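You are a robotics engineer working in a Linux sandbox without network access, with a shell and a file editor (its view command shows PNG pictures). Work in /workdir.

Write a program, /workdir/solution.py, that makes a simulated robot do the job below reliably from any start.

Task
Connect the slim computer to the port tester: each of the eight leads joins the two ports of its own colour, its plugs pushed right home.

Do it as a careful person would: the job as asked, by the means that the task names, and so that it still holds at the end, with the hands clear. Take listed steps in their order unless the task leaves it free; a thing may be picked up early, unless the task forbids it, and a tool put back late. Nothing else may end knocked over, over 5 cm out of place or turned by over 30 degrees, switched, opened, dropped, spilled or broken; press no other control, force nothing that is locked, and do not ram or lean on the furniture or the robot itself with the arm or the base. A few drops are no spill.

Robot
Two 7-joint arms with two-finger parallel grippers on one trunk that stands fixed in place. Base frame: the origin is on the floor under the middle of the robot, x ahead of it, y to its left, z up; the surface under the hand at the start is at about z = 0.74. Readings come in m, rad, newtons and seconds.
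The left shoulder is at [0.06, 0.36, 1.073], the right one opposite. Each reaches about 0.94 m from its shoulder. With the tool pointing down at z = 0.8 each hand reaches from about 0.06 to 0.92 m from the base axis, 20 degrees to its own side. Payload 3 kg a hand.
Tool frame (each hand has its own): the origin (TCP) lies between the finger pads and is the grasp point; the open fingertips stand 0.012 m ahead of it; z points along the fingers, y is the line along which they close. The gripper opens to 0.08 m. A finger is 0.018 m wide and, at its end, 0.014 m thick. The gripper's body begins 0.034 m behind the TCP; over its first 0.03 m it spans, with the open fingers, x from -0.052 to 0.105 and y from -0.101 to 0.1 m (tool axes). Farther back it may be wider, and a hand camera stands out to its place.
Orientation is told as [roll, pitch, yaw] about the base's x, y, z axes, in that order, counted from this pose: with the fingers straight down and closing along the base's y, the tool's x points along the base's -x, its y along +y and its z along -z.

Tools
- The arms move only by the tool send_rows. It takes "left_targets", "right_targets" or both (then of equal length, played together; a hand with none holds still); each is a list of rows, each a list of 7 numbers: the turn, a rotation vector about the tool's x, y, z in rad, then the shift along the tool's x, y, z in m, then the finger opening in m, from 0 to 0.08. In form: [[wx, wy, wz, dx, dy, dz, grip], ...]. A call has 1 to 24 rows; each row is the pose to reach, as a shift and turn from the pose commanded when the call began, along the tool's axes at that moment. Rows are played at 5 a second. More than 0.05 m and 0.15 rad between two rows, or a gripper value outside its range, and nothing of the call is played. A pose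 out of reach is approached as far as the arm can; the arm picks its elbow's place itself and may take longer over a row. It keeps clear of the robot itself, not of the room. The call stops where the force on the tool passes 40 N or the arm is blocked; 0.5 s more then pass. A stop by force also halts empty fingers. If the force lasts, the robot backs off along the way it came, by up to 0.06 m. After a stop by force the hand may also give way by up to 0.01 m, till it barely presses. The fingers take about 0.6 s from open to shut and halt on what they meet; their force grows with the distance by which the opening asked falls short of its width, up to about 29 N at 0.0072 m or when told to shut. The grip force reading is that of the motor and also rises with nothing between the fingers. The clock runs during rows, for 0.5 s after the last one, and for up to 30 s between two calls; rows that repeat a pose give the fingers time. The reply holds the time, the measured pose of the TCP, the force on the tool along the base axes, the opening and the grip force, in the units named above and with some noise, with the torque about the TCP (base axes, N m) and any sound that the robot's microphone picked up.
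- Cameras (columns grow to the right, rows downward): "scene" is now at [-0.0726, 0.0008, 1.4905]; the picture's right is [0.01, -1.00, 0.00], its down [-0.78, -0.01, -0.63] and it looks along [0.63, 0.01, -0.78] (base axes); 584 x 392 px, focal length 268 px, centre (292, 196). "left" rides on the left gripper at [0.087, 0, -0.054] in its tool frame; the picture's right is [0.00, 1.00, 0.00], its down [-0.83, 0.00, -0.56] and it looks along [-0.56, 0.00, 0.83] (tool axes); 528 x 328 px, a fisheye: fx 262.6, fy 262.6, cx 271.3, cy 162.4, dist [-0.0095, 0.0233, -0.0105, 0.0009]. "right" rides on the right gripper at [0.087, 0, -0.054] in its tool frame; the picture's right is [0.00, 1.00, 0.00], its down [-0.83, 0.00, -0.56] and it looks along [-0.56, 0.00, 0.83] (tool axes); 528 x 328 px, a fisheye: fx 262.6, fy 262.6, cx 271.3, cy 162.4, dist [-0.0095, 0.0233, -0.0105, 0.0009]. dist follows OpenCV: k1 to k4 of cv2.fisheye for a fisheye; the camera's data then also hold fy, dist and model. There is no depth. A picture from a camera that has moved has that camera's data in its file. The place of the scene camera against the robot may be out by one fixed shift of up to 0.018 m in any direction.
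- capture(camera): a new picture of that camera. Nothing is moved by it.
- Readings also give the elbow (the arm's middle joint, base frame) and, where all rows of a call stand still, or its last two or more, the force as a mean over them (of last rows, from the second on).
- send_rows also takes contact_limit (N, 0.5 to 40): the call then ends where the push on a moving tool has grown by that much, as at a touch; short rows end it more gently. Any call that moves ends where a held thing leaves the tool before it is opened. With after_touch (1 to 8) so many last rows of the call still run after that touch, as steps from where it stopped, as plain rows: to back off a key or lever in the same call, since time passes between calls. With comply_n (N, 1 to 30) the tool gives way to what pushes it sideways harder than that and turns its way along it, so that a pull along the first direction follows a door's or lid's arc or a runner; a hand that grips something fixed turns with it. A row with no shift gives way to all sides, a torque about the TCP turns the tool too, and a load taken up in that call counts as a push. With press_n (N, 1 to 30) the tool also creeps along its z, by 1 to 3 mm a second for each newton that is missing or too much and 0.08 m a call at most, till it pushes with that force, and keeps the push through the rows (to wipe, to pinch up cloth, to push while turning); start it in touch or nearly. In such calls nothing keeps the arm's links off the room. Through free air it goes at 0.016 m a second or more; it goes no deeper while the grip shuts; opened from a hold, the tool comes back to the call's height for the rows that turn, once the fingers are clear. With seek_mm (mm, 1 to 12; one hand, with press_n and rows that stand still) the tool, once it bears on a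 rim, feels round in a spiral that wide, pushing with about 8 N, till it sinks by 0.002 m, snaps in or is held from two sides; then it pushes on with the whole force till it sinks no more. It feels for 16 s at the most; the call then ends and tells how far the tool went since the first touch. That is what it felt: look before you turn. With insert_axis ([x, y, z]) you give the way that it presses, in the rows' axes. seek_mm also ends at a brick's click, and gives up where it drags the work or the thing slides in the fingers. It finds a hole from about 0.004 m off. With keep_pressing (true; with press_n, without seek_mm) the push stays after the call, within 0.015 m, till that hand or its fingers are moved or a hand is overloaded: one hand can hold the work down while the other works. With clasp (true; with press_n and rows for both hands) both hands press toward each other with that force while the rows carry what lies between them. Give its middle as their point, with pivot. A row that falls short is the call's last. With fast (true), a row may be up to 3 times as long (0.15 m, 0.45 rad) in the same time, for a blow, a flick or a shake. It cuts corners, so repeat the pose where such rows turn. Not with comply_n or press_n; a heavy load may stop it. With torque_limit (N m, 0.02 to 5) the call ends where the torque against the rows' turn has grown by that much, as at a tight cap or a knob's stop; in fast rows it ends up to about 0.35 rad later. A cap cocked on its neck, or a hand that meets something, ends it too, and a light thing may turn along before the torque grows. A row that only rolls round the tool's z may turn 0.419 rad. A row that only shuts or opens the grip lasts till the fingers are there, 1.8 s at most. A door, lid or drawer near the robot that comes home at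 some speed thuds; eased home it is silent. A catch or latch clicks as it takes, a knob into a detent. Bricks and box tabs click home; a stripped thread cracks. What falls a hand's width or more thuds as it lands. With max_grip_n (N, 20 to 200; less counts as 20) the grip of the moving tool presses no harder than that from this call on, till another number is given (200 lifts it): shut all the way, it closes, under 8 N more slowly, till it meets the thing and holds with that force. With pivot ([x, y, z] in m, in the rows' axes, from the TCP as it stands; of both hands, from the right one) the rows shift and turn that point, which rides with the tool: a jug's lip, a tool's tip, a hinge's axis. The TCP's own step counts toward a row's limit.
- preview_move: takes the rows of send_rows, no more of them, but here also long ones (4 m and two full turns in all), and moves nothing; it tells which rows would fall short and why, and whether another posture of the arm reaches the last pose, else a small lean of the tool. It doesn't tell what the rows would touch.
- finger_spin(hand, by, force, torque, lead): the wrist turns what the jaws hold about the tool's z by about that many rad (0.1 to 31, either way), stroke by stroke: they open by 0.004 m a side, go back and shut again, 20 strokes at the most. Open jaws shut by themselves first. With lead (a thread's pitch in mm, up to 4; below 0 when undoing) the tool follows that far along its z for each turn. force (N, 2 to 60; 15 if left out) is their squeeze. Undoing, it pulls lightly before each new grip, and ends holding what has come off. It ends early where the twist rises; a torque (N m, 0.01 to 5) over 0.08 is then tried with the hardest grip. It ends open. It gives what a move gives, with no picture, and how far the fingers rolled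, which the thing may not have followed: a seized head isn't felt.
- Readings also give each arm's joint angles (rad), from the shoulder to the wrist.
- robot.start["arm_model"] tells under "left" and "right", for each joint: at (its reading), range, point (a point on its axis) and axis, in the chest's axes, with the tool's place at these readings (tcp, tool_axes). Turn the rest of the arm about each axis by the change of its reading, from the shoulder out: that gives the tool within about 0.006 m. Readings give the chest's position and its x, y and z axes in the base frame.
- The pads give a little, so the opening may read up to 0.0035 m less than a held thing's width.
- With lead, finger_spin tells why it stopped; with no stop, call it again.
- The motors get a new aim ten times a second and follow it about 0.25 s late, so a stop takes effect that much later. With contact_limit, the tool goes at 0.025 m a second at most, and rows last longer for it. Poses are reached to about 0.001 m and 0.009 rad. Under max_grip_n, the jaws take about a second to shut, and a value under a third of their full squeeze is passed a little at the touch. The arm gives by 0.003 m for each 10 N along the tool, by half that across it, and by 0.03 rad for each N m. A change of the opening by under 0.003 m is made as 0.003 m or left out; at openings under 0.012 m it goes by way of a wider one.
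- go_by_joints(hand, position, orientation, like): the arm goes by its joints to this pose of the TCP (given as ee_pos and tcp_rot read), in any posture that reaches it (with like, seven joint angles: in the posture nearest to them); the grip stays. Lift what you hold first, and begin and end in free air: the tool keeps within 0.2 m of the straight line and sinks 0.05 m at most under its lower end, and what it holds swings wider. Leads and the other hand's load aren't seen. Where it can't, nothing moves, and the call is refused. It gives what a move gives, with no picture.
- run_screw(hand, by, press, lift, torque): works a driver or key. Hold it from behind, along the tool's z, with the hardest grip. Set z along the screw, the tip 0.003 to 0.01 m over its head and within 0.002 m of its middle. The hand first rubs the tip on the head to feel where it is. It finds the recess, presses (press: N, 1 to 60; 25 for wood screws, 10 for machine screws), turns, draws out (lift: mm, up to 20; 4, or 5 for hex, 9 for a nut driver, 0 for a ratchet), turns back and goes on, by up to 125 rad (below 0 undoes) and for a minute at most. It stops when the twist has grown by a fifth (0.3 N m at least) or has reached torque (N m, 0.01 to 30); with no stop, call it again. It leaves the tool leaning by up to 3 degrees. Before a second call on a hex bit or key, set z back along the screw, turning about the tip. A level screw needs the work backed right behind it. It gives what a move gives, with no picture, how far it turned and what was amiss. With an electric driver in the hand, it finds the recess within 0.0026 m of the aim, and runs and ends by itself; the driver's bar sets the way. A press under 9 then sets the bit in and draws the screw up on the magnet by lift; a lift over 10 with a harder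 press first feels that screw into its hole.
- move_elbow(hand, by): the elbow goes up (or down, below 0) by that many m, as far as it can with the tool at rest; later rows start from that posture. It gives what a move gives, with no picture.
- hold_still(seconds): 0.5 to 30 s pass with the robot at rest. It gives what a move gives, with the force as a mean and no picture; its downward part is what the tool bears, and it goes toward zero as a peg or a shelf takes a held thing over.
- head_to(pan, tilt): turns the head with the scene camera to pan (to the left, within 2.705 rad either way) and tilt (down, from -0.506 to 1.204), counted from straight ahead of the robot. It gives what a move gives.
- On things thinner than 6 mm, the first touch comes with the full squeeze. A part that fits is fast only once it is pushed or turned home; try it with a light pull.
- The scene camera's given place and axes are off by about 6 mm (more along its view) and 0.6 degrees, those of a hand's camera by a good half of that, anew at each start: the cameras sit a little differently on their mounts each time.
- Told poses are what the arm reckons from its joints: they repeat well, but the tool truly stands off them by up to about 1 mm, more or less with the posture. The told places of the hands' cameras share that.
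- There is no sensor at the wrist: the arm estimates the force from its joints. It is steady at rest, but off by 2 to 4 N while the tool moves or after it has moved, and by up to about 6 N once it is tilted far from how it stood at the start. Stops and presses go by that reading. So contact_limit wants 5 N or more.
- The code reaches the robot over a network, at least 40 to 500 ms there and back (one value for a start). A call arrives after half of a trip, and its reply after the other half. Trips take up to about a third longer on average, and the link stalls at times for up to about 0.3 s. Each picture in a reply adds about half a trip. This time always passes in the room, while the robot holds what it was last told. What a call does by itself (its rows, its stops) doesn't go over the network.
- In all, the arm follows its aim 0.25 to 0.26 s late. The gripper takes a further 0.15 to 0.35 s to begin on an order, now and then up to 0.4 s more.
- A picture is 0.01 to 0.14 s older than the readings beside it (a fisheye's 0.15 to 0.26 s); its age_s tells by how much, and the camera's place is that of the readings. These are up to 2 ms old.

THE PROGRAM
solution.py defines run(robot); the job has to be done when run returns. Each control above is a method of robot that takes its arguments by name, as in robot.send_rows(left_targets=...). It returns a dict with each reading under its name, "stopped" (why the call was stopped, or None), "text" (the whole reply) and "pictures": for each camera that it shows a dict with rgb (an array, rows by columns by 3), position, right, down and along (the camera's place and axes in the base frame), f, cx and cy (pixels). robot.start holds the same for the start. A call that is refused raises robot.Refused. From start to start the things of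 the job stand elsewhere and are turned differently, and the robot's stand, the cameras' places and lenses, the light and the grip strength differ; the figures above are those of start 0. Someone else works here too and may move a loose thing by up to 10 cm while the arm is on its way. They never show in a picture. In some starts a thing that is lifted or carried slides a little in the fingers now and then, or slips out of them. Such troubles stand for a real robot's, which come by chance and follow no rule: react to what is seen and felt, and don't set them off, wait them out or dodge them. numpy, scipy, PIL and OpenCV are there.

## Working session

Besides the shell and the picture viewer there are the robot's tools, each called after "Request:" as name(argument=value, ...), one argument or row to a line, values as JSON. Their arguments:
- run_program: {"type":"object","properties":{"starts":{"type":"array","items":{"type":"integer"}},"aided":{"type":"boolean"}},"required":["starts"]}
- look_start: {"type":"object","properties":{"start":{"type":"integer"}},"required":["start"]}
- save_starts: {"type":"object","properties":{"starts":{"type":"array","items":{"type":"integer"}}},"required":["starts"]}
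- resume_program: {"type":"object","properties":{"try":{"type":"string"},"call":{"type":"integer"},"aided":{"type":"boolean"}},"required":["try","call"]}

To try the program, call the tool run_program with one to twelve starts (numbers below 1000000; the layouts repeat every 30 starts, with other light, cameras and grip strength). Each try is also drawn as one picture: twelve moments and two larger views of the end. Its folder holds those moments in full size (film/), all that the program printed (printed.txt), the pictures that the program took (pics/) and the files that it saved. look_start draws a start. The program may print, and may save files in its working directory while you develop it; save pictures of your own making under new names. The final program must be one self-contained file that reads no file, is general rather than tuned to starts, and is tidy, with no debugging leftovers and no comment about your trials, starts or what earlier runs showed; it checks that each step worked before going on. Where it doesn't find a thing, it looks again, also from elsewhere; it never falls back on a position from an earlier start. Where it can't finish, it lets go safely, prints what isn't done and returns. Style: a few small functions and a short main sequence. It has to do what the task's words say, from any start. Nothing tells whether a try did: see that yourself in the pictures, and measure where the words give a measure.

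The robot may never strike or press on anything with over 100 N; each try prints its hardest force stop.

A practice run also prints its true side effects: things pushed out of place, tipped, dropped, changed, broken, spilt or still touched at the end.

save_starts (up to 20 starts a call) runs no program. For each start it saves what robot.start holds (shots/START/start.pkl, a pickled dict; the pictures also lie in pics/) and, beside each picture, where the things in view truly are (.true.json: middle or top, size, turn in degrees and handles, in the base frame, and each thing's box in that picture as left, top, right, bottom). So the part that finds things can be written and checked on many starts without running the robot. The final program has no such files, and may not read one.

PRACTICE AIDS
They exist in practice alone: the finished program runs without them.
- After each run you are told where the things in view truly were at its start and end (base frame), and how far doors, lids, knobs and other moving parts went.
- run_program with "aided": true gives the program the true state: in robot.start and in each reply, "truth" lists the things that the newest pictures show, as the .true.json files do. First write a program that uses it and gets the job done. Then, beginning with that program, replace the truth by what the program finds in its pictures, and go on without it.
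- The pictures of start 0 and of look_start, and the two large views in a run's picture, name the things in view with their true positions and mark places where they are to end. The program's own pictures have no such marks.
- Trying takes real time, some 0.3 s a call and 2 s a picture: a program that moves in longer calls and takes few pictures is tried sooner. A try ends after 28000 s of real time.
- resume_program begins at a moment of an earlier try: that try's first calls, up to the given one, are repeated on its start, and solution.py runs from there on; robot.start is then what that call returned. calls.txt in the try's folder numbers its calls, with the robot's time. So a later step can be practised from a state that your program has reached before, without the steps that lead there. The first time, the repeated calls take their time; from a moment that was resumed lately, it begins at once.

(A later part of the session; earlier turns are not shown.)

```bash
cd /workdir; ls; ls dev; wc -l dev/p[0-9]_*.py; cat dev/p1_core.py dev/p2_box.py
```

```text
__pycache__
dev
old
pics
runs
shots
solution.py
start0
tmp
arm.py
base.py
dbg.py
e1.py
e2.py
e3.py
e4.py
e5.py
e6.py
e7.py
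e8.py
e9.py
ecommon.py
ed.py
exp.py
hov.py
jobs.py
lg.sh
mk.sh
motion.py
off.py
p1_core.py
p2_box.py
p3_plug.py
p4_hand.py
p5_look.py
p6_ways.py
p7_handle.py
p8_main.py
plans.py
res.sh
sheet.py
t_box.py
t_cal.py
t_edge.py
t_fit.py
t_front.py
t_held.py
t_home.py
t_hue.py
t_lay.py
t_plan.py
t_plugs.py
t_spot.py
t_study.py
t_survey.py
t_top.py
v0.py
x1.py
x2.py
x3.py
xres.sh
zoom.py
  178 dev/p1_core.py
  115 dev/p2_box.py
  200 dev/p3_plug.py
  175 dev/p4_hand.py
  103 dev/p5_look.py
  114 dev/p6_ways.py
  236 dev/p7_handle.py
  125 dev/p8_main.py
 1246 total
"""Join a computer and a port tester with eight colour-coded leads.

Lengths are in metres and poses are 4 x 4 matrices in the base frame. A box's frame lies in
the middle of its row of ports, x into the box and z up. A plug's frame lies on its shoulder
(where the body meets the metal tip), x toward the tip: when it is home, it is the port's frame.
"""
from collections import Counter, namedtuple

import cv2
import numpy as np
from scipy.ndimage import gaussian_filter1d, percentile_filter
from scipy.optimize import linear_sum_assignment
from scipy.sparse.csgraph import dijkstra
from scipy.spatial import cKDTree
from scipy.spatial.transform import Rotation

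TABLE, ROOM = 0.74, 0.44
PORT_HEIGHT, PORT_PITCH = 0.042, 0.03
BOX_WIDTH, BOX_DEPTH, TOP = 0.266, 0.16, 0.0301
PATCH_SIDE, PATCH_LOW, PATCH_HIGH, TAG_NEAR, TAG_FAR = 0.0136, -0.014, 0.023, 0.0032, 0.0223
RELIEF_WIDTH, CABLE, LEAD, SAG = 0.006, 0.004, 0.56, 1.1e-4
FINGER_THICK, FINGER_WIDE, FINGER_TIP, OPEN = 0.014, 0.018, 0.012, 0.08

Kind = namedtuple("Kind", "tint width height body tip round")
KINDS = {
    "black": Kind((0.34, 0.33, 0.33), 0.012, 0.012, 0.030, 0.010, True),
    "red": Kind((1.34, 0.42, 0.38), 0.020, 0.011, 0.028, 0.009, False),
    "blue": Kind((0.38, 0.63, 1.23), 0.016, 0.009, 0.028, 0.009, False),
    "white": Kind((1.55, 1.49, 1.41), 0.016, 0.009, 0.028, 0.009, False),
    "yellow": Kind((1.62, 1.32, 0.31), 0.015, 0.013, 0.025, 0.014, False),
    "green": Kind((0.58, 1.16, 0.52), 0.010, 0.010, 0.026, 0.014, True),
    "pink": Kind((1.52, 0.98, 1.14), 0.010, 0.010, 0.026, 0.014, True),
    "orange": Kind((1.53, 0.80, 0.32), 0.010, 0.010, 0.026, 0.014, True),
}
COLOURS = list(KINDS)
FINGERS_DOWN = np.diag([-1.0, 1.0, -1.0, 1.0])


# ---------------------------------------------------------------- geometry

def pose(x=0.0, y=0.0, z=0.0, roll=0.0, pitch=0.0, yaw=0.0):
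    m = np.eye(4)
    m[:3, :3] = Rotation.from_euler("xyz", [roll, pitch, yaw]).as_matrix()
    m[:3, 3] = x, y, z
    return m


def twist(change):
    """The pose of a shift (three numbers) and a rotation vector (three more)."""
    m = np.eye(4)
    m[:3, :3] = cv2.Rodrigues(np.array(change[3:], float))[0]
    m[:3, 3] = change[:3]
    return m


def between(a, b):
    """The shift and rotation vector that lead from pose a to pose b, in a's axes."""
    m = np.linalg.inv(a) @ b
    return np.r_[m[:3, 3], Rotation.from_matrix(m[:3, :3]).as_rotvec()]


def place(frame, points):
    return np.asarray(points, float) @ frame[:3, :3].T + frame[:3, 3]


def local(frame, points):
    return (np.asarray(points, float) - frame[:3, 3]) @ frame[:3, :3]


def angles(frame):
    return Rotation.from_matrix(frame[:3, :3]).as_euler("xyz")


def heading(frame):
    return np.arctan2(frame[1, 0], frame[0, 0])


def level(frame):
    return pose(*frame[:3, 3], yaw=heading(frame))


def raised(frame, height):
    return pose(z=height) @ frame


def apart(a, b):
    """The distance of two frames along the table."""
    return np.linalg.norm(a[:2, 3] - b[:2, 3])


def grid(xs, ys, zs):
    return np.stack(np.meshgrid(xs, ys, zs, indexing="ij"), -1).reshape(-1, 3)


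def solve(misfit, spread, start=None, rounds=4):
    """Robust least squares for parameters that are expected within +-spread of zero."""
    spread = np.asarray(spread, float)
    x = np.zeros(len(spread)) if start is None else start / spread
    for _ in range(rounds):
        r = misfit(x * spread)
        slope = np.stack([(misfit((x + e) * spread) - r) * 1e3 for e in np.eye(len(x)) * 1e-3], 1)
        weighted = slope / (1 + (r / 2) ** 2)[:, None]
        x = x - np.linalg.solve(slope.T @ weighted + np.eye(len(x)), weighted.T @ r + x)
    return x * spread


# ---------------------------------------------------------------- pictures

class View:
    """A hand camera's picture; `mount` corrects the told place of the camera."""

    def __init__(self, picture, mount):
        self.lens = picture
        self.rgb = picture["rgb"].astype(np.float32)
        axes = np.array([picture["right"], picture["down"], picture["along"]]).T
        self.told = pose(*picture["position"])
        self.told[:3, :3] = Rotation.from_matrix(axes).as_matrix()
        self.frame = self.told @ twist(mount)
        self.hidden = np.zeros(self.rgb.shape[:2], np.uint8)

    def project(self, points):
        p, k = local(self.frame, points), self.lens["dist"]
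        r = np.hypot(p[..., 0], p[..., 1]) + 1e-12
        t = np.arctan2(r, p[..., 2])
        gain = t * np.polyval([k[3], k[2], k[1], k[0], 1], t * t) / r
        focal, centre = [self.lens["f"], self.lens["fy"]], [self.lens["cx"], self.lens["cy"]]
        return p[..., :2] * gain[..., None] * focal + centre

    def shows(self, pixels):
        height, width = self.rgb.shape[:2]
        u, v = pixels[..., 0], pixels[..., 1]
        inside_lens = np.hypot(u - self.lens["cx"], v - self.lens["cy"]) < 1.03 * self.lens["f"]
        return inside_lens & (u > 2) & (u < width - 3) & (v > 2) & (v < height - 3)

    def hide(self, frame, xs, ys, zs):
        """Mark what a cuboid covers."""
        for low, high in zip(ys[:-1], ys[1:]):
            corners = self.project(place(frame, grid(xs, [low, high], zs)))
            cv2.fillConvexPoly(self.hidden, cv2.convexHull(np.int32(np.round(corners))), 1)

    def sample(self, pixels):
        rows = pixels.reshape(len(pixels), -1, 2).astype(np.float32)
        return cv2.remap(self.rgb, rows, None, cv2.INTER_CUBIC).reshape(*pixels.shape[:-1], 3)

    def colour_at(self, points):
        return self.sample(self.project(points))


def ramp(value, zero, one):
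    return np.clip((value - zero) / (one - zero), 0, 1)


def chroma(rgb):
    """Hue and saturation as the angle and length of a complex number."""
    return np.asarray(rgb, np.float32) @ np.exp(2j * np.pi / 3 * np.arange(3)).astype(np.complex64)


def likeness(rgb, grey):
    """How much each pixel looks like each lead's colour, given the table's grey."""
    seen = rgb / grey
    tints = np.array([kind.tint for kind in KINDS.values()], np.float32)
    shade = np.clip(seen.max(-1, keepdims=True) / 0.9, 0.45, 1)
    share = chroma(seen)[..., None] / chroma(tints) / shade
    like = ramp(abs(np.angle(share)), 0.27, 0.14) * ramp(abs(share), 0.15, 0.75)
    white = np.minimum(KINDS["white"].tint[0], 255 / grey[..., 0]).clip(1.08) - 1
    dull = ramp(abs(chroma(seen)) / (seen.mean(-1) + 0.3), 0.22, 0.14)
    like[..., COLOURS.index("white")] = dull * ramp((seen[..., 0] - 1) / white, 0.25, 0.7)
    like[..., COLOURS.index("black")] = dull * ramp(seen.mean(-1), 0.62, 0.42)
    return like.astype(np.float32)


def table_grey(rgb):
    """The commonest dull colour among the given pixels."""
    rgb = rgb.reshape(-1, 3)
    dull = rgb[(np.ptp(rgb, axis=1) < 0.3 * rgb.max(1)) & (rgb.max(1) > 45)]
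    return np.median(dull, 0) if len(dull) else np.full(3, 128, np.float32)


# ---------------------------------------------------------------- the two boxes

SLOTS = np.array([(0, (3.5 - slot) * PORT_PITCH, 0) for slot in range(8)])
ON_PATCH = grid([0], [-0.009, 0.009], [-0.009, 0.008, 0.018])
ON_TAG = grid([0.008, 0.018], [-0.009, 0.009], [TOP])
OFF_PATCH = np.array([(0, 0, -0.02), (0, 0, 0.027), (0.028, 0, TOP)])
LOOSE_BOX, KNOWN_BOX = [3e-3, 3e-3, 3e-3, 5e-3, 5e-3, 0.02], [3e-3, 3e-3, 1e-3, 3e-3, 1e-3, 0.02]
BOX_VIEWS = [(-0.05, 0, 0.13), (-0.03, 0, 0.06), (-0.06, -0.02, 0.07, 0, 0, 0.7), (-0.06, 0.02, 0.07, 0, 0, -0.7),
             (-0.05, 0, 0.09, 0, -0.4), (-0.06, 0, 0.09, 0.45, -0.1), (-0.06, 0, 0.09, -0.45, -0.1)]


def spot_box(view, near, wide=False):
    """The frame of the row of eight coloured patches near a frame, and how many it matched."""
    grey = table_grey(view.rgb[20:200])
    like = np.delete(likeness(view.rgb, grey), COLOURS.index("white"), -1)
    like = cv2.GaussianBlur(like, (0, 0), 1.5)
    marks = SLOTS[:, None] + np.vstack([ON_PATCH, ON_TAG, OFF_PATCH])
    weights = np.r_[np.full(10, 1 / 10), np.full(3, -1 / 5)].astype(np.float32)
    for reach, turn, count in [(0.16, 0.28, 73)] * wide + [(0.016, 0.09, 13), (0.004, 0.02, 7)]:
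        shifts = grid(np.linspace(-reach, reach, count), np.linspace(-reach, reach, count // 2 + 1), [0])
        best = (-np.inf, near)
        for yaw in np.linspace(-turn, turn, 9):
            frame = near @ pose(yaw=yaw)
            pixels = view.project(place(frame, shifts[:, None, None] + marks))
            u, v = (np.where(view.shows(pixels), pixels[..., i] + 0.5, 0).astype(int) for i in (0, 1))
            score = np.einsum("nspc,p->nsc", like[v, u], weights).max(1).sum(1)
            if score.max() > best[0]:
                best = (score.max(), frame @ pose(*shifts[score.argmax()]))
        near = best[1]
    return near, best[0]


def patch_rims():
    """Points on the borders of the patches on a box's face and top, each with its way out, its way along and a point inside."""
    rims = []
    for corner, up, length in ((np.array([0, 0, PATCH_LOW]), np.array([0, 0, 1]), PATCH_HIGH - PATCH_LOW),
                               (np.array([TAG_NEAR, 0, TOP]), np.array([1, 0, 0]), TAG_FAR - TAG_NEAR)):
        left, inside = np.array([0, 1, 0]), corner + up * (length - 0.006)
        for side in (1, -1):
            rims += [(corner + side * PATCH_SIDE * left + at * up, side * left, up, inside) for at in np.arange(0.003, length - 0.002, 0.006)]
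            rims += [(corner + (side > 0) * length * up + at * left, side * up, left, inside) for at in np.linspace(-0.01, 0.01, 5)]
    return (np.array(rims) + SLOTS[:, None, None] * [[1], [0], [0], [1]]).reshape(-1, 4, 3).transpose(1, 0, 2)


def patch_edges(view, box, reach):
    """Points on the patches' borders (box frame), with the pixel and the normal seen for each."""
    points, outward, along, inside = patch_rims()
    pixels = view.project(place(box, points))
    along = view.project(place(box, points + 1e-3 * along)) - pixels
    normals = along[:, ::-1] * (1, -1) / np.linalg.norm(along, axis=1, keepdims=True)
    normals *= np.sign(((view.project(place(box, points + 1e-3 * outward)) - pixels) * normals).sum(1))[:, None]
    inside = np.median(view.colour_at(place(box, inside[:, None] + grid([0], [-0.008, 0, 0.008], [0]))), 1)
    steps = np.arange(-reach - 2, reach + 2.1, 0.25)
    profile = view.sample(pixels[:, None] + steps[:, None] * normals[:, None])
    unlike = np.linalg.norm(profile - inside[:, None], axis=2)
    rise = gaussian_filter1d(unlike, 2.5, order=1)
    leaves_patch = unlike[:, :-16] < 0.45 * unlike[:, 16:]
    peak = (rise[:, 8:-8] * leaves_patch * np.exp(-(steps[8:-8] / reach) ** 2)).argmax(1) + 8
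    before, top, after = (rise[np.arange(len(peak)), peak + i] for i in (-1, 0, 1))
    offset = steps[peak] + 0.125 * (before - after) / np.minimum(before - 2 * top + after, -1e-6)
    good = view.shows(pixels) & (top > 1.2) & (top >= np.maximum(before, after)) & (abs(offset) < reach)
    return points[good], (pixels + offset[:, None] * normals)[good], normals[good]


def edge_misfit(view, box, edges):
    points, pixels, normals = edges
    return ((view.project(place(box, points)) - pixels) * normals).sum(1) / 0.25


def fit_box(view, box, spread):
    """The box's frame fitted to one view, and how many edge points bear it out."""
    for reach in (6, 3, 2):
        edges = patch_edges(view, box, reach)
        box = box @ twist(solve(lambda x: edge_misfit(view, box @ twist(x), edges) * 2 / reach, spread))
    return box, int((abs(edge_misfit(view, box, edges)) < 2.5).sum())


def calibrate(views, boxes):
    """The camera's mount and the box's frame that agree with all the views of it."""
    edges = [patch_edges(view, box, 2) for view, box in zip(views, boxes)]
    guess = pose(*boxes[0][:2, 3], TABLE + PORT_HEIGHT, yaw=heading(boxes[0]))

    def misfit(x):
        for view in views:
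            view.frame = view.told @ twist(x[:6])
        return np.concatenate([edge_misfit(v, guess @ twist(x[6:]), e) for v, e in zip(views, edges)])

    x = None
    for noise in (60, 20, 6):
        x = solve(lambda x: misfit(x) / noise, [4e-3, 4e-3, 4e-3] + [7e-3] * 3 + [0.01, 0.01, 3e-3, 0.01, 0.02, 0.05], x)
    return x[:6], guess @ twist(x[6:]), np.median(abs(misfit(x))) * 0.25


def port_colours(view, box):
    """Which colour each of the eight ports has, and how badly the colours match."""
    seen = np.median(view.colour_at(place(box, SLOTS[:, None] + np.vstack([ON_PATCH[2::3], ON_TAG]))), 1).clip(1)
    tints = np.array([kind.tint for kind in KINDS.values()])
    seen, tints = (np.log(c / c.mean(0) + 0.1) for c in (seen, tints))
    unlike = ((seen[:, None] - tints) ** 2).sum(2)
    slots, colours = linear_sum_assignment(unlike)
    return [COLOURS[i] for i in colours], unlike[slots, colours].sum()


def agreement(view, box, order):
    """How well the ports show these colours in this order, from 0 to 1."""
    rgb = view.colour_at(place(box, SLOTS[:, None] + np.vstack([ON_PATCH, ON_TAG])))
    like = likeness(rgb, table_grey(view.rgb[20:200]))
    return np.median([like[slot, :, COLOURS.index(colour)].mean() for slot, colour in enumerate(order)])


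def locate_box(view, near, order=None, wide=False):
    """The box's frame and its support, from a rough frame. The colours settle which port is which."""
    near = spot_box(view, near, wide)[0]
    fits = [fit_box(view, near @ pose(y=slots * PORT_PITCH), LOOSE_BOX) for slots in (-1, 0, 1)]
    return max(fits, key=lambda fit: agreement(view, fit[0], order) if order else -port_colours(view, fit[0])[1])
```

```bash
cd /workdir; cat dev/p3_plug.py dev/p4_hand.py
```

```text
# ---------------------------------------------------------------- the leads

Plug = namedtuple("Plug", "colour frame score")
CLEAR = 1.15


class Plan:
    """The table from straight above, each spot from the nearest view: what colour of lead lies where."""

    def __init__(self, views, edge, frame, xs, ys, step):
        self.frame = pose(*frame[:2, 3], TABLE + 0.007, yaw=heading(frame))
        self.step, self.corner = step, np.array([xs[0], ys[0]])
        xs, ys = np.arange(*xs, step), np.arange(*ys, step)
        self.points = place(self.frame, grid(xs, ys, [0])).reshape(len(xs), -1, 3)
        self.on_table = local(edge, self.points)[..., 0] > 0.001
        self.rgb = np.zeros(self.points.shape, np.float32); self.sum = 1e-30  # dbg
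        likes, nearness = zip(*map(self.redraw, views))
        self.seen = np.float32(sum(nearness) > 0)
        self.like = sum(like * near[..., None] for like, near in zip(likes, nearness)) / (sum(nearness) + 1e-30)[..., None]
        disc = cv2.getStructuringElement(cv2.MORPH_ELLIPSE, (round(0.007 / step),) * 2)
        self.thick = cv2.morphologyEx(self.like, cv2.MORPH_OPEN, disc)

    def redraw(self, view):
        pixels = view.project(self.points)
        seen = view.shows(pixels) & self.on_table
        u, v = pixels[seen].T.astype(int)
        seen[seen] = view.hidden[v, u] == 0
        rgb = np.clip(view.sample(pixels), 0, 255)
        away = np.linalg.norm(self.points[..., :2] - view.frame[:2, 3], axis=2)
        grey = table_grey(rgb[seen & (away < 0.25)])
        light = np.where(seen & (abs(chroma(rgb / grey)) < 0.06), rgb[..., 0] / grey[0], 1)
        sparse = percentile_filter(light[::8, ::8], 65, 13).clip(0.7, 1.3)
        light = cv2.resize(cv2.blur(sparse, (5, 5)), light.shape[::-1])
        w = (seen * np.exp(-away / 0.015))[..., None]; self.rgb = self.rgb + w * rgb; self.sum = self.sum + w  # dbg
        return likeness(rgb, light[..., None] * grey), np.float32(seen * np.exp(-away / 0.015))

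    def cells(self, points):
        return ((local(self.frame, points)[..., 1::-1] - self.corner[::-1]) / self.step).astype(np.float32)

    def mark(self, plug):
        """Enter a plug's metal tip, which has no colour of its own, among the thick things."""
        kind, outline = KINDS[plug.colour], np.zeros(self.seen.shape, np.uint8)
        corners = place(plug.frame, grid([-0.005, kind.tip], np.array([-0.5, 0.5]) * (kind.width - 0.004), [0]))
        cv2.fillConvexPoly(outline, cv2.convexHull(np.int32(self.cells(corners))), 1)
        self.thick[outline > 0, COLOURS.index(plug.colour)] = 1

    def read(self, layer, points):
        cells = self.cells(points)
        found = cv2.remap(layer, cells.reshape(len(cells), -1, 2), None, cv2.INTER_LINEAR)
        return found.reshape(points.shape[:-1] + layer.shape[2:])

    def foreign(self, layer, colour, points):
        """How much a layer shows of the other colours at these points."""
        return np.delete(self.read(layer, points), COLOURS.index(colour), -1).max(-1)

    def shows(self, plug):
        around = place(plug.frame, grid([-0.025, -0.012, 0.002], [-0.004, 0.004], [0]))
        return self.read(self.seen, around).min() > 0.5


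def match_plug(plan, colour, middle):
    """The plug that best explains a thick spot of its colour."""
    kind, layer = KINDS[colour], np.ascontiguousarray(plan.like[..., COLOURS.index(colour)])
    xs, half = np.linspace(-kind.body / 2 + 0.002, kind.body / 2 - 0.002, 6), kind.width / 2
    body = grid(xs, np.linspace(0.002 - half, half - 0.002, 3), [0])
    flanks = grid(xs, [-half - 0.005, half + 0.005], [0])
    ahead = grid(kind.body / 2 + np.array([0.005, 0.012, 0.019]), [-0.003, 0, 0.003], [0])
    onward = np.array([(kind.body / 2 + far * np.cos(t), far * np.sin(t), 0) for far in (0.018, 0.026) for t in np.linspace(-0.7, 0.7, 11)])
    shoulders = grid(-kind.body / 2 - np.array([0.012, 0.018]), [-0.007, 0.007], [0])
    cable = grid(-kind.body / 2 - np.array([0.008, 0.016, 0.024, 0.032]), [-0.002, 0, 0.002], [0])
    best = Plug(colour, pose(*middle), -1)
    for yaws, reach in ((np.arange(0, 6.28, 0.2), 0.01), (np.linspace(-0.12, 0.12, 9), 0.002)):
        frames = np.array([best.frame @ pose(yaw=yaw) for yaw in yaws])
        shifts = grid(np.linspace(-reach, reach, 9), np.linspace(-0.002, 0.002, 3), [0])

        def found(marks):
            points = np.einsum("fij,spj->fspi", frames[:, :3, :3], shifts[:, None] + marks) + best.frame[:3, 3]
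            return plan.read(layer, points)

        trail = found(cable).reshape(len(yaws), -1, 4, 3).max(-1).mean(-1)
        goes_on = found(onward).reshape(len(yaws), -1, 2, 11).max(-1).min(-1)
        score = (found(body).mean(-1) + 0.5 * trail - found(flanks).mean(-1)
                 - 0.6 * found(ahead).mean(-1) - 0.4 * goes_on - 0.5 * found(shoulders).mean(-1))
        i, j = np.unravel_index(score.argmax(), score.shape)
        best = Plug(colour, frames[i] @ pose(*shifts[j]), float(score[i, j]))
    frame = best.frame @ pose(kind.body / 2)
    frame[2, 3] = TABLE + kind.height / 2
    return best._replace(frame=frame)


def find_plugs(plan, colours):
    plugs, cells = [], round(0.03 / plan.step)
    for colour in colours:
        thick = cv2.GaussianBlur(plan.like[..., COLOURS.index(colour)], (0, 0), 0.004 / plan.step)
        for _ in range(12):
            row, column = np.unravel_index(thick.argmax(), thick.shape)
            if thick[row, column] < 0.45:
                break
            plugs.append(match_plug(plan, colour, plan.points[row, column]))
            cv2.circle(thick, (int(column), int(row)), cells, 0, -1)
    return [plug for plug in plugs if plug.score > 0.6 and plan.shows(plug)]


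def trace(plan, colour, start):
    """Points on a lead's cable, and how far along it each lies from a start."""
    like, thick = (layer[..., COLOURS.index(colour)] for layer in (plan.like, plan.thick))
    thin = (cv2.blur(like, (3, 3)) > 0.3) & (cv2.dilate(thick, np.ones((5, 5))) < 0.3)
    points = np.vstack([start[:3, 3], plan.points[::3, ::3][thin[::3, ::3]]])
    tree = cKDTree(points[:, :2])
    along = dijkstra(tree.sparse_distance_matrix(tree, 0.03, output_type="coo_matrix").tocsr(), indices=0)
    return points[np.isfinite(along)], along[np.isfinite(along)]


def plug_corners(kind):
    """The corners of a plug's body: a cylinder or a cuboid, with bevelled edges."""
    if kind.round:
        ring = np.exp(1j * np.arange(16) * np.pi / 8) * kind.width / 2
        return np.array([(x, at.real, at.imag) for x in (-0.0003, 0.0003 - kind.body) for at in ring])
    half = np.array([kind.body, kind.width, kind.height]) / 2
    signs = grid(*[[-1, 1]] * 3)
    return (signs[:, None] * (half - 0.0012 * (1 - np.eye(3)))).reshape(-1, 3) - (kind.body / 2, 0, 0)


def plug_edges(view, plug, reach):
    """Points on the outline of a plug's body (its frame), with the pixel and the normal seen for each."""
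    kind = KINDS[plug.colour]
    corners = plug_corners(kind)
    flat = view.project(place(plug.frame, corners))
    ring = cv2.convexHull(np.float32(flat), returnPoints=False)[:, 0]
    ring = np.r_[ring, ring[0]]
    lengths = np.r_[0, np.linalg.norm(np.diff(flat[ring], axis=0), axis=1).cumsum()]
    marks = np.arange(0.5, 64) / 64 * lengths[-1]
    points = np.stack([np.interp(marks, lengths, corners[ring, i]) for i in range(3)], 1)
    along = np.diff(flat[ring], axis=0)[np.searchsorted(lengths, marks) - 1]
    normals = along[:, ::-1] * (1, -1) / np.linalg.norm(along, axis=1, keepdims=True)
    pixels = view.project(place(plug.frame, points))
    normals *= np.sign(((pixels - flat.mean(0)) * normals).sum(1))[:, None]
    steps = np.arange(-reach, reach + 0.1, 0.25)
    profile = view.sample(pixels[:, None] + steps[:, None] * normals[:, None])
    around = view.colour_at(place(plug.frame, grid(np.linspace(-0.06, 0.03, 12), np.linspace(-0.05, 0.05, 12), [0])))
    light = (profile / table_grey(around)).mean(-1)
    body = {"black": -1.5 * light.clip(0, 0.8), "white": 2 * np.log(light.clip(0.7))}.get(plug.colour)
    if body is None:
        body = likeness(profile, table_grey(around))[..., COLOURS.index(plug.colour)]
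    fall = np.maximum(-gaussian_filter1d(body, 2, order=1, mode="nearest"), 1e-6)
    offset = fall ** 4 @ steps / (fall ** 4).sum(1)
    beside_relief = (points[:, 0] > 0.0013 - kind.body) | (abs(points[:, 1]) > 0.0045)
    good = (fall.max(1) > 0.025) & (abs(offset) < 0.8 * reach) & beside_relief
    return points[good], (pixels + offset[:, None] * normals)[good], normals[good]


def fit_plug(views, plug):
    """The plug, flat or on its edge, fitted to its outline in several views; its score is the share of the outline found."""
    kind = KINDS[plug.colour]
    guesses = [pose(0.002), pose(-0.004)] + [pose(z=(kind.width - kind.height) / 2, roll=np.pi / 2)] * (not kind.round)
    return max((fit_outline(views, plug._replace(frame=plug.frame @ guess)) for guess in guesses), key=lambda fit: fit.score)


def fit_outline(views, plug):
    spread = [3e-3, 3e-3, 2e-3, 1e-4 if KINDS[plug.colour].round else 0.08, 0.06, 0.1, 0.5]
    guess, change = plug.frame, np.zeros(7)
    for reach in (8, 6, 4, 3):
        edges = [plug_edges(view, plug, reach) for view in views]

        def misfit(x):
            return np.concatenate([edge_misfit(v, guess @ twist(x[:6]), e) + 4 * (x[6] - 0.45) for v, e in zip(views, edges)]) / reach

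        change = solve(misfit, spread, change, rounds=3)
        found = (abs(misfit(change)) < 1.5).sum() / 64 / len(views)
        plug = Plug(plug.colour, guess @ twist(change[:6]), found - 0.1 * abs(change[6]))
    return plug


def front_edge(view, plug):
    """How much higher a held plug's front edge is seen than expected, its slope, and how far it is from straight."""
    kind = KINDS[plug.colour]
    across, heights = np.linspace(-1, 1, 15) * (kind.width / 2 - 0.003), np.arange(-0.007, 0.007, 0.0001)
    crown = np.sqrt(kind.width ** 2 / 4 - across ** 2) if kind.round else np.full(15, kind.height / 2)
    points = grid([-0.0003 if kind.round else -0.0012], across, heights).reshape(15, -1, 3) + crown[:, None, None] * (0, 0, 1)
    rgb = view.colour_at(place(plug.frame, points))
    if plug.colour in ("black", "white"):
        unlike = np.linalg.norm(rgb - np.median(rgb[5:10, 20:45], (0, 1)), axis=2)
    else:
        unlike = -(chroma(rgb) / chroma(kind.tint)).real
    rise = gaussian_filter1d(unlike, 3, order=1).clip(1e-6)
    typical = np.median(rise, 0)
    first = np.argmax(typical > 0.4 * typical.max())
    height = heights[first + typical[first:first + 8].argmax()]
    weight = (rise * np.exp(-((heights - height) / 0.0012) ** 2)) ** 4
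    found = weight @ heights / weight.sum(1)
    line = solve(lambda x: (x[0] + x[1] * across - found) / 6e-5, [0.005, 0.3], np.array([height, 0]), rounds=8)
    return *line, np.median(abs(line[0] + line[1] * across - found))


def on_edge(plug):
    return abs(plug.frame[2, 1]) > 0.7


def standing_height(plug):
    return KINDS[plug.colour].width if on_edge(plug) else KINDS[plug.colour].height
# ---------------------------------------------------------------- the hands

POSTURE = [-0.7, -0.3, 0.8, 2.3, 0.35, 0.9, -0.3]
HULL = np.vstack([grid([-0.016, 0.016], np.linspace(-0.095, 0.095, 13), [0.033]),
                  grid([-0.025, 0.025], np.linspace(-0.103, 0.103, 13), [0.052]),
                  grid([-0.032, 0.032], np.linspace(-0.103, 0.103, 13), [0.075]),
                  grid([-0.088, -0.05, 0.03, 0.054], [-0.024, 0, 0.024], [0.044]),
                  grid([-0.107], [-0.024, 0, 0.024], [0.062]),
                  grid([-0.01, 0.01], [-0.027, 0.027], [-0.012, 0.005]), grid([-0.01, 0.01], [-0.04, 0.04], [0.02])])


class Hand:
    """One arm with its camera and its box. Its frame has x ahead of the camera and z up the hand."""

    def __init__(self, robot, side):
        self.robot, self.side, self.out = robot, side, 1 if side == "left" else -1
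        self.shoulder = pose(*robot.start["arm_model"][side]["point"][0])
        self.other = self.box = self.first_box = self.edge = None
        self.mount, self.order, self.home = np.zeros(6), [], set()
        self.grip, self.held, self.heard, self.tries, self.lies = OPEN, None, "", Counter(), {}
        self.read(robot.start)
        self.aim, self.yaw = self.tool, heading(self.tool)

    def read(self, reply):
        self.tool = pose(*reply[f"{self.side}_ee_pos"], *reply[f"{self.side}_tcp_rot"])
        self.force = np.array(reply[f"{self.side}_wrist_force"])
        self.width, self.joints = reply[f"{self.side}_width"], np.array(reply[f"{self.side}_joint angles"])
        self.heard += "".join(line for line in reply["text"].splitlines() if line.startswith("heard"))

    def bearing(self, frame):
        """The direction from the shoulder to a pose."""
        ahead, aside = frame[:2, 3] - self.shoulder[:2, 3]
        return np.arctan2(aside, ahead)

    def numbers(self, frame, last_yaw=0.0):
        """A pose as six numbers, with the yaw counted so that the wrist gets there from the last one."""
        roll, pitch, yaw = angles(frame)
        yaws = yaw + 2 * np.pi * np.arange(-1, 2)
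        strain = np.maximum(abs(self.out * (yaws - self.bearing(frame)) + 0.6) - 2.9, 0)
        return np.array([*frame[:3, 3], roll, pitch, yaws[np.argmin(abs(yaws - last_yaw) + 12 * strain)]])

    def rows(self, frames):
        changes = [between(self.aim @ FINGERS_DOWN, frame @ FINGERS_DOWN) for frame in frames]
        return [[*map(float, change[3:]), *map(float, change[:3]), float(self.grip)] for change in changes]

    def played(self, frames, reply):
        """Take in the reply to these poses; tell whether the hand went all the way."""
        self.read(reply)
        short = f"{self.side} hand out of reach" in reply["text"] and np.linalg.norm(between(frames[-1], self.tool)) > 0.003
        self.aim = self.tool if reply["stopped"] or short else frames[-1]
        self.yaw = np.unwrap([self.yaw, *map(heading, frames), heading(self.aim)])[-1]
        return not (reply["stopped"] or short)

    def go(self, *frames, **how):
        return move({self: frames}, **how)

    def reach(self, goal):
        """Go to a pose in free air and take out what the arm misses it by."""
        arrived = self.go(goal, step=0.02, rest=1)
        miss = between(self.aim, self.tool)
        if arrived and (np.linalg.norm(miss[:3]) > 0.0009 or np.linalg.norm(miss[3:]) > 0.012):
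            self.aim = self.aim @ twist(0.7 * miss)
            arrived = self.go(goal, rest=1)
        return arrived

        self.grip = opening
        return self.go(self.aim, rest=3)

    def above(self, height):
        """The present pose, at least so high over the table."""
        return raised(self.aim, max(TABLE + height - self.aim[2, 3], 0))

    def look(self):
        view = View(self.robot.capture(camera=self.side)["pictures"][self.side], self.mount)
        for side in (1, -1):
            span = side * (self.width / 2 + np.array([-0.002, FINGER_THICK + 0.003]))
            view.hide(self.tool, [-0.011, 0.011], span, [-FINGER_TIP - 0.002, 0.01])
            view.hide(self.tool, [-0.011, 0.011], span + side * 0.012, [0.006, 0.04])
        return view

    def port(self, colour):
        return self.box @ pose(*SLOTS[self.order.index(colour)])

    def lead_end(self, colour):
        """Where the cable of a lead ends on this hand's side, as last known."""
        if self.held:
            return self.aim @ pose(-0.02)
        if colour in self.home:
            return self.port(colour) @ pose(-0.06)
        return self.lies.get(colour, self.box @ pose(-0.2)) @ pose(-0.04)

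    def middle(self):
        """The frame on the table between the two boxes' faces."""
        return pose(*(self.box[:2, 3] + self.other.box[:2, 3]) / 2, TABLE, yaw=0 if self.edge is None else heading(self.edge))

    def off_shoulder(self, frame, least=0.28):
        """The pose, moved ahead if the arm cannot fold that far."""
        ahead, aside = frame[:2, 3] - self.shoulder[:2, 3]
        return pose(max(np.sqrt(max(least ** 2 - aside ** 2, 0)) - ahead, 0)) @ frame

    def fits(self, frame, margin=0.0):
        """Whether the hand can stand at a pose, clear of the boxes, their plugs and the things at the sides."""
        hull = place(frame, HULL)
        for hand in (self, self.other):
            x, y, z = local(hand.box, hull).T
            if ((x > -0.002 - margin) & (x < BOX_DEPTH) & (abs(y) < BOX_WIDTH / 2 + 0.003 + margin) & (z < TOP + 0.003)).any():
                return False
            for colour in hand.home:
                aside = abs(y - SLOTS[hand.order.index(colour), 1])
                if ((x > -0.034 - margin) & (x < 0) & (aside < 0.016 + margin) & (z < KINDS[colour].height / 2 + 0.001)).any():
                    return False
        within = abs(local(self.middle(), hull)[:, 1]).max() < ROOM + 0.04 - margin
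        return within and 0.225 + margin < apart(frame, self.shoulder) < 0.79 - margin


def move(routes, step=0.045, rest=0, **limits):
    """Take each hand through its poses, all in step; tell whether they got there."""
    hands = list(routes)
    tracks = {hand: [np.r_[hand.aim[:3, 3], angles(hand.aim)[:2], hand.yaw]] for hand in hands}
    for goals in zip(*routes.values()):
        legs = {hand: hand.numbers(goal, tracks[hand][-1][5]) - tracks[hand][-1] for hand, goal in zip(hands, goals)}
        count = max(int(max(np.linalg.norm(leg[:3]) / step, abs(leg[3:]).sum() / 0.14)) + 1 for leg in legs.values())
        for hand, leg in legs.items():
            tracks[hand] += [tracks[hand][-1] + leg * (i + 1) / count for i in range(count)]
    tracks = {hand: [pose(*at) for at in track[1:] + track[-1:] * rest] for hand, track in tracks.items()}
    for first in range(0, len(tracks[hands[0]]), 22):
        parts = {hand: track[first:first + 22] for hand, track in tracks.items()}
        reply = hands[0].robot.send_rows(**{f"{h.side}_targets": h.rows(part) for h, part in parts.items()}, **limits)
        if not all([hand.played(part, reply) for hand, part in parts.items()]):
            return False
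    return True


def park(*hands):
    """Take the hands out of the way, and the arms back to their usual posture."""
    spots = {hand: pose(0.48, hand.out * 0.5, TABLE + 0.28) for hand in hands}
    move({hand: [hand.above(0.2), spot] for hand, spot in spots.items()}, step=0.04)
    for hand, spot in spots.items():
        if abs(hand.joints - POSTURE).max() > 0.9:
            hand.read(hand.robot.go_by_joints(hand=hand.side, position=spot[:3, 3].tolist(), orientation=[0, 0, 0], like=POSTURE))
            hand.aim, hand.yaw = hand.tool, heading(hand.tool)


def study_box(hand, first_look):
    """Find the hand's box, read its colours and calibrate the camera on it."""
    hand.go(first_look, rest=2)
    box, score = spot_box(hand.look(), pose(*first_look[:2, 3] + (0.12, 0), TABLE + PORT_HEIGHT), wide=True)
    if score < 3 or hand.out * box[1, 3] < 0:
        return False
    views, boxes, order = [], [], None
    for stand in BOX_VIEWS:
        hand.go(level(box) @ pose(*stand), rest=2)
        views.append(hand.look())
        boxes.append(locate_box(views[-1], boxes[0] if boxes else box, order)[0])
        box = pose(*boxes[0][:2, 3], TABLE + PORT_HEIGHT, yaw=heading(boxes[0]))
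        order = port_colours(views[0], boxes[0])[0]
    hand.go(hand.above(0.2))
    mount, box, error = calibrate(views, boxes)
    note(hand.side, round(score, 1), "".join(c[:3] for c in order), np.round(mount * 1000, 1), hand.numbers(box), round(error, 2), [round(float(agreement(v, box, order)), 1) for v in views])  # dbg
    if error < 0.45 and agreement(views[0], box, order) > 0.3 and abs(box[2, 3] - TABLE - PORT_HEIGHT) < 0.016:
        hand.mount, hand.box, hand.first_box, hand.order = mount, box, box, order
    return hand.box is not None


def follow_box(hand, view):
    """Bring the box's frame up to date; tell whether the view shows the box."""
    box, support = fit_box(view, hand.box, KNOWN_BOX)
    if support < 90 or agreement(view, box, hand.order) < 0.25:
        box, support = locate_box(view, hand.box, hand.order, wide=True)
    note("box", hand.side, support, np.round(between(hand.box, box) * 1000, 1), round(float(agreement(view, box, hand.order)), 2))  # dbg
    if support < 45 or agreement(view, box, hand.order) < 0.25:
        return False
    hand.box = box
    return True
```

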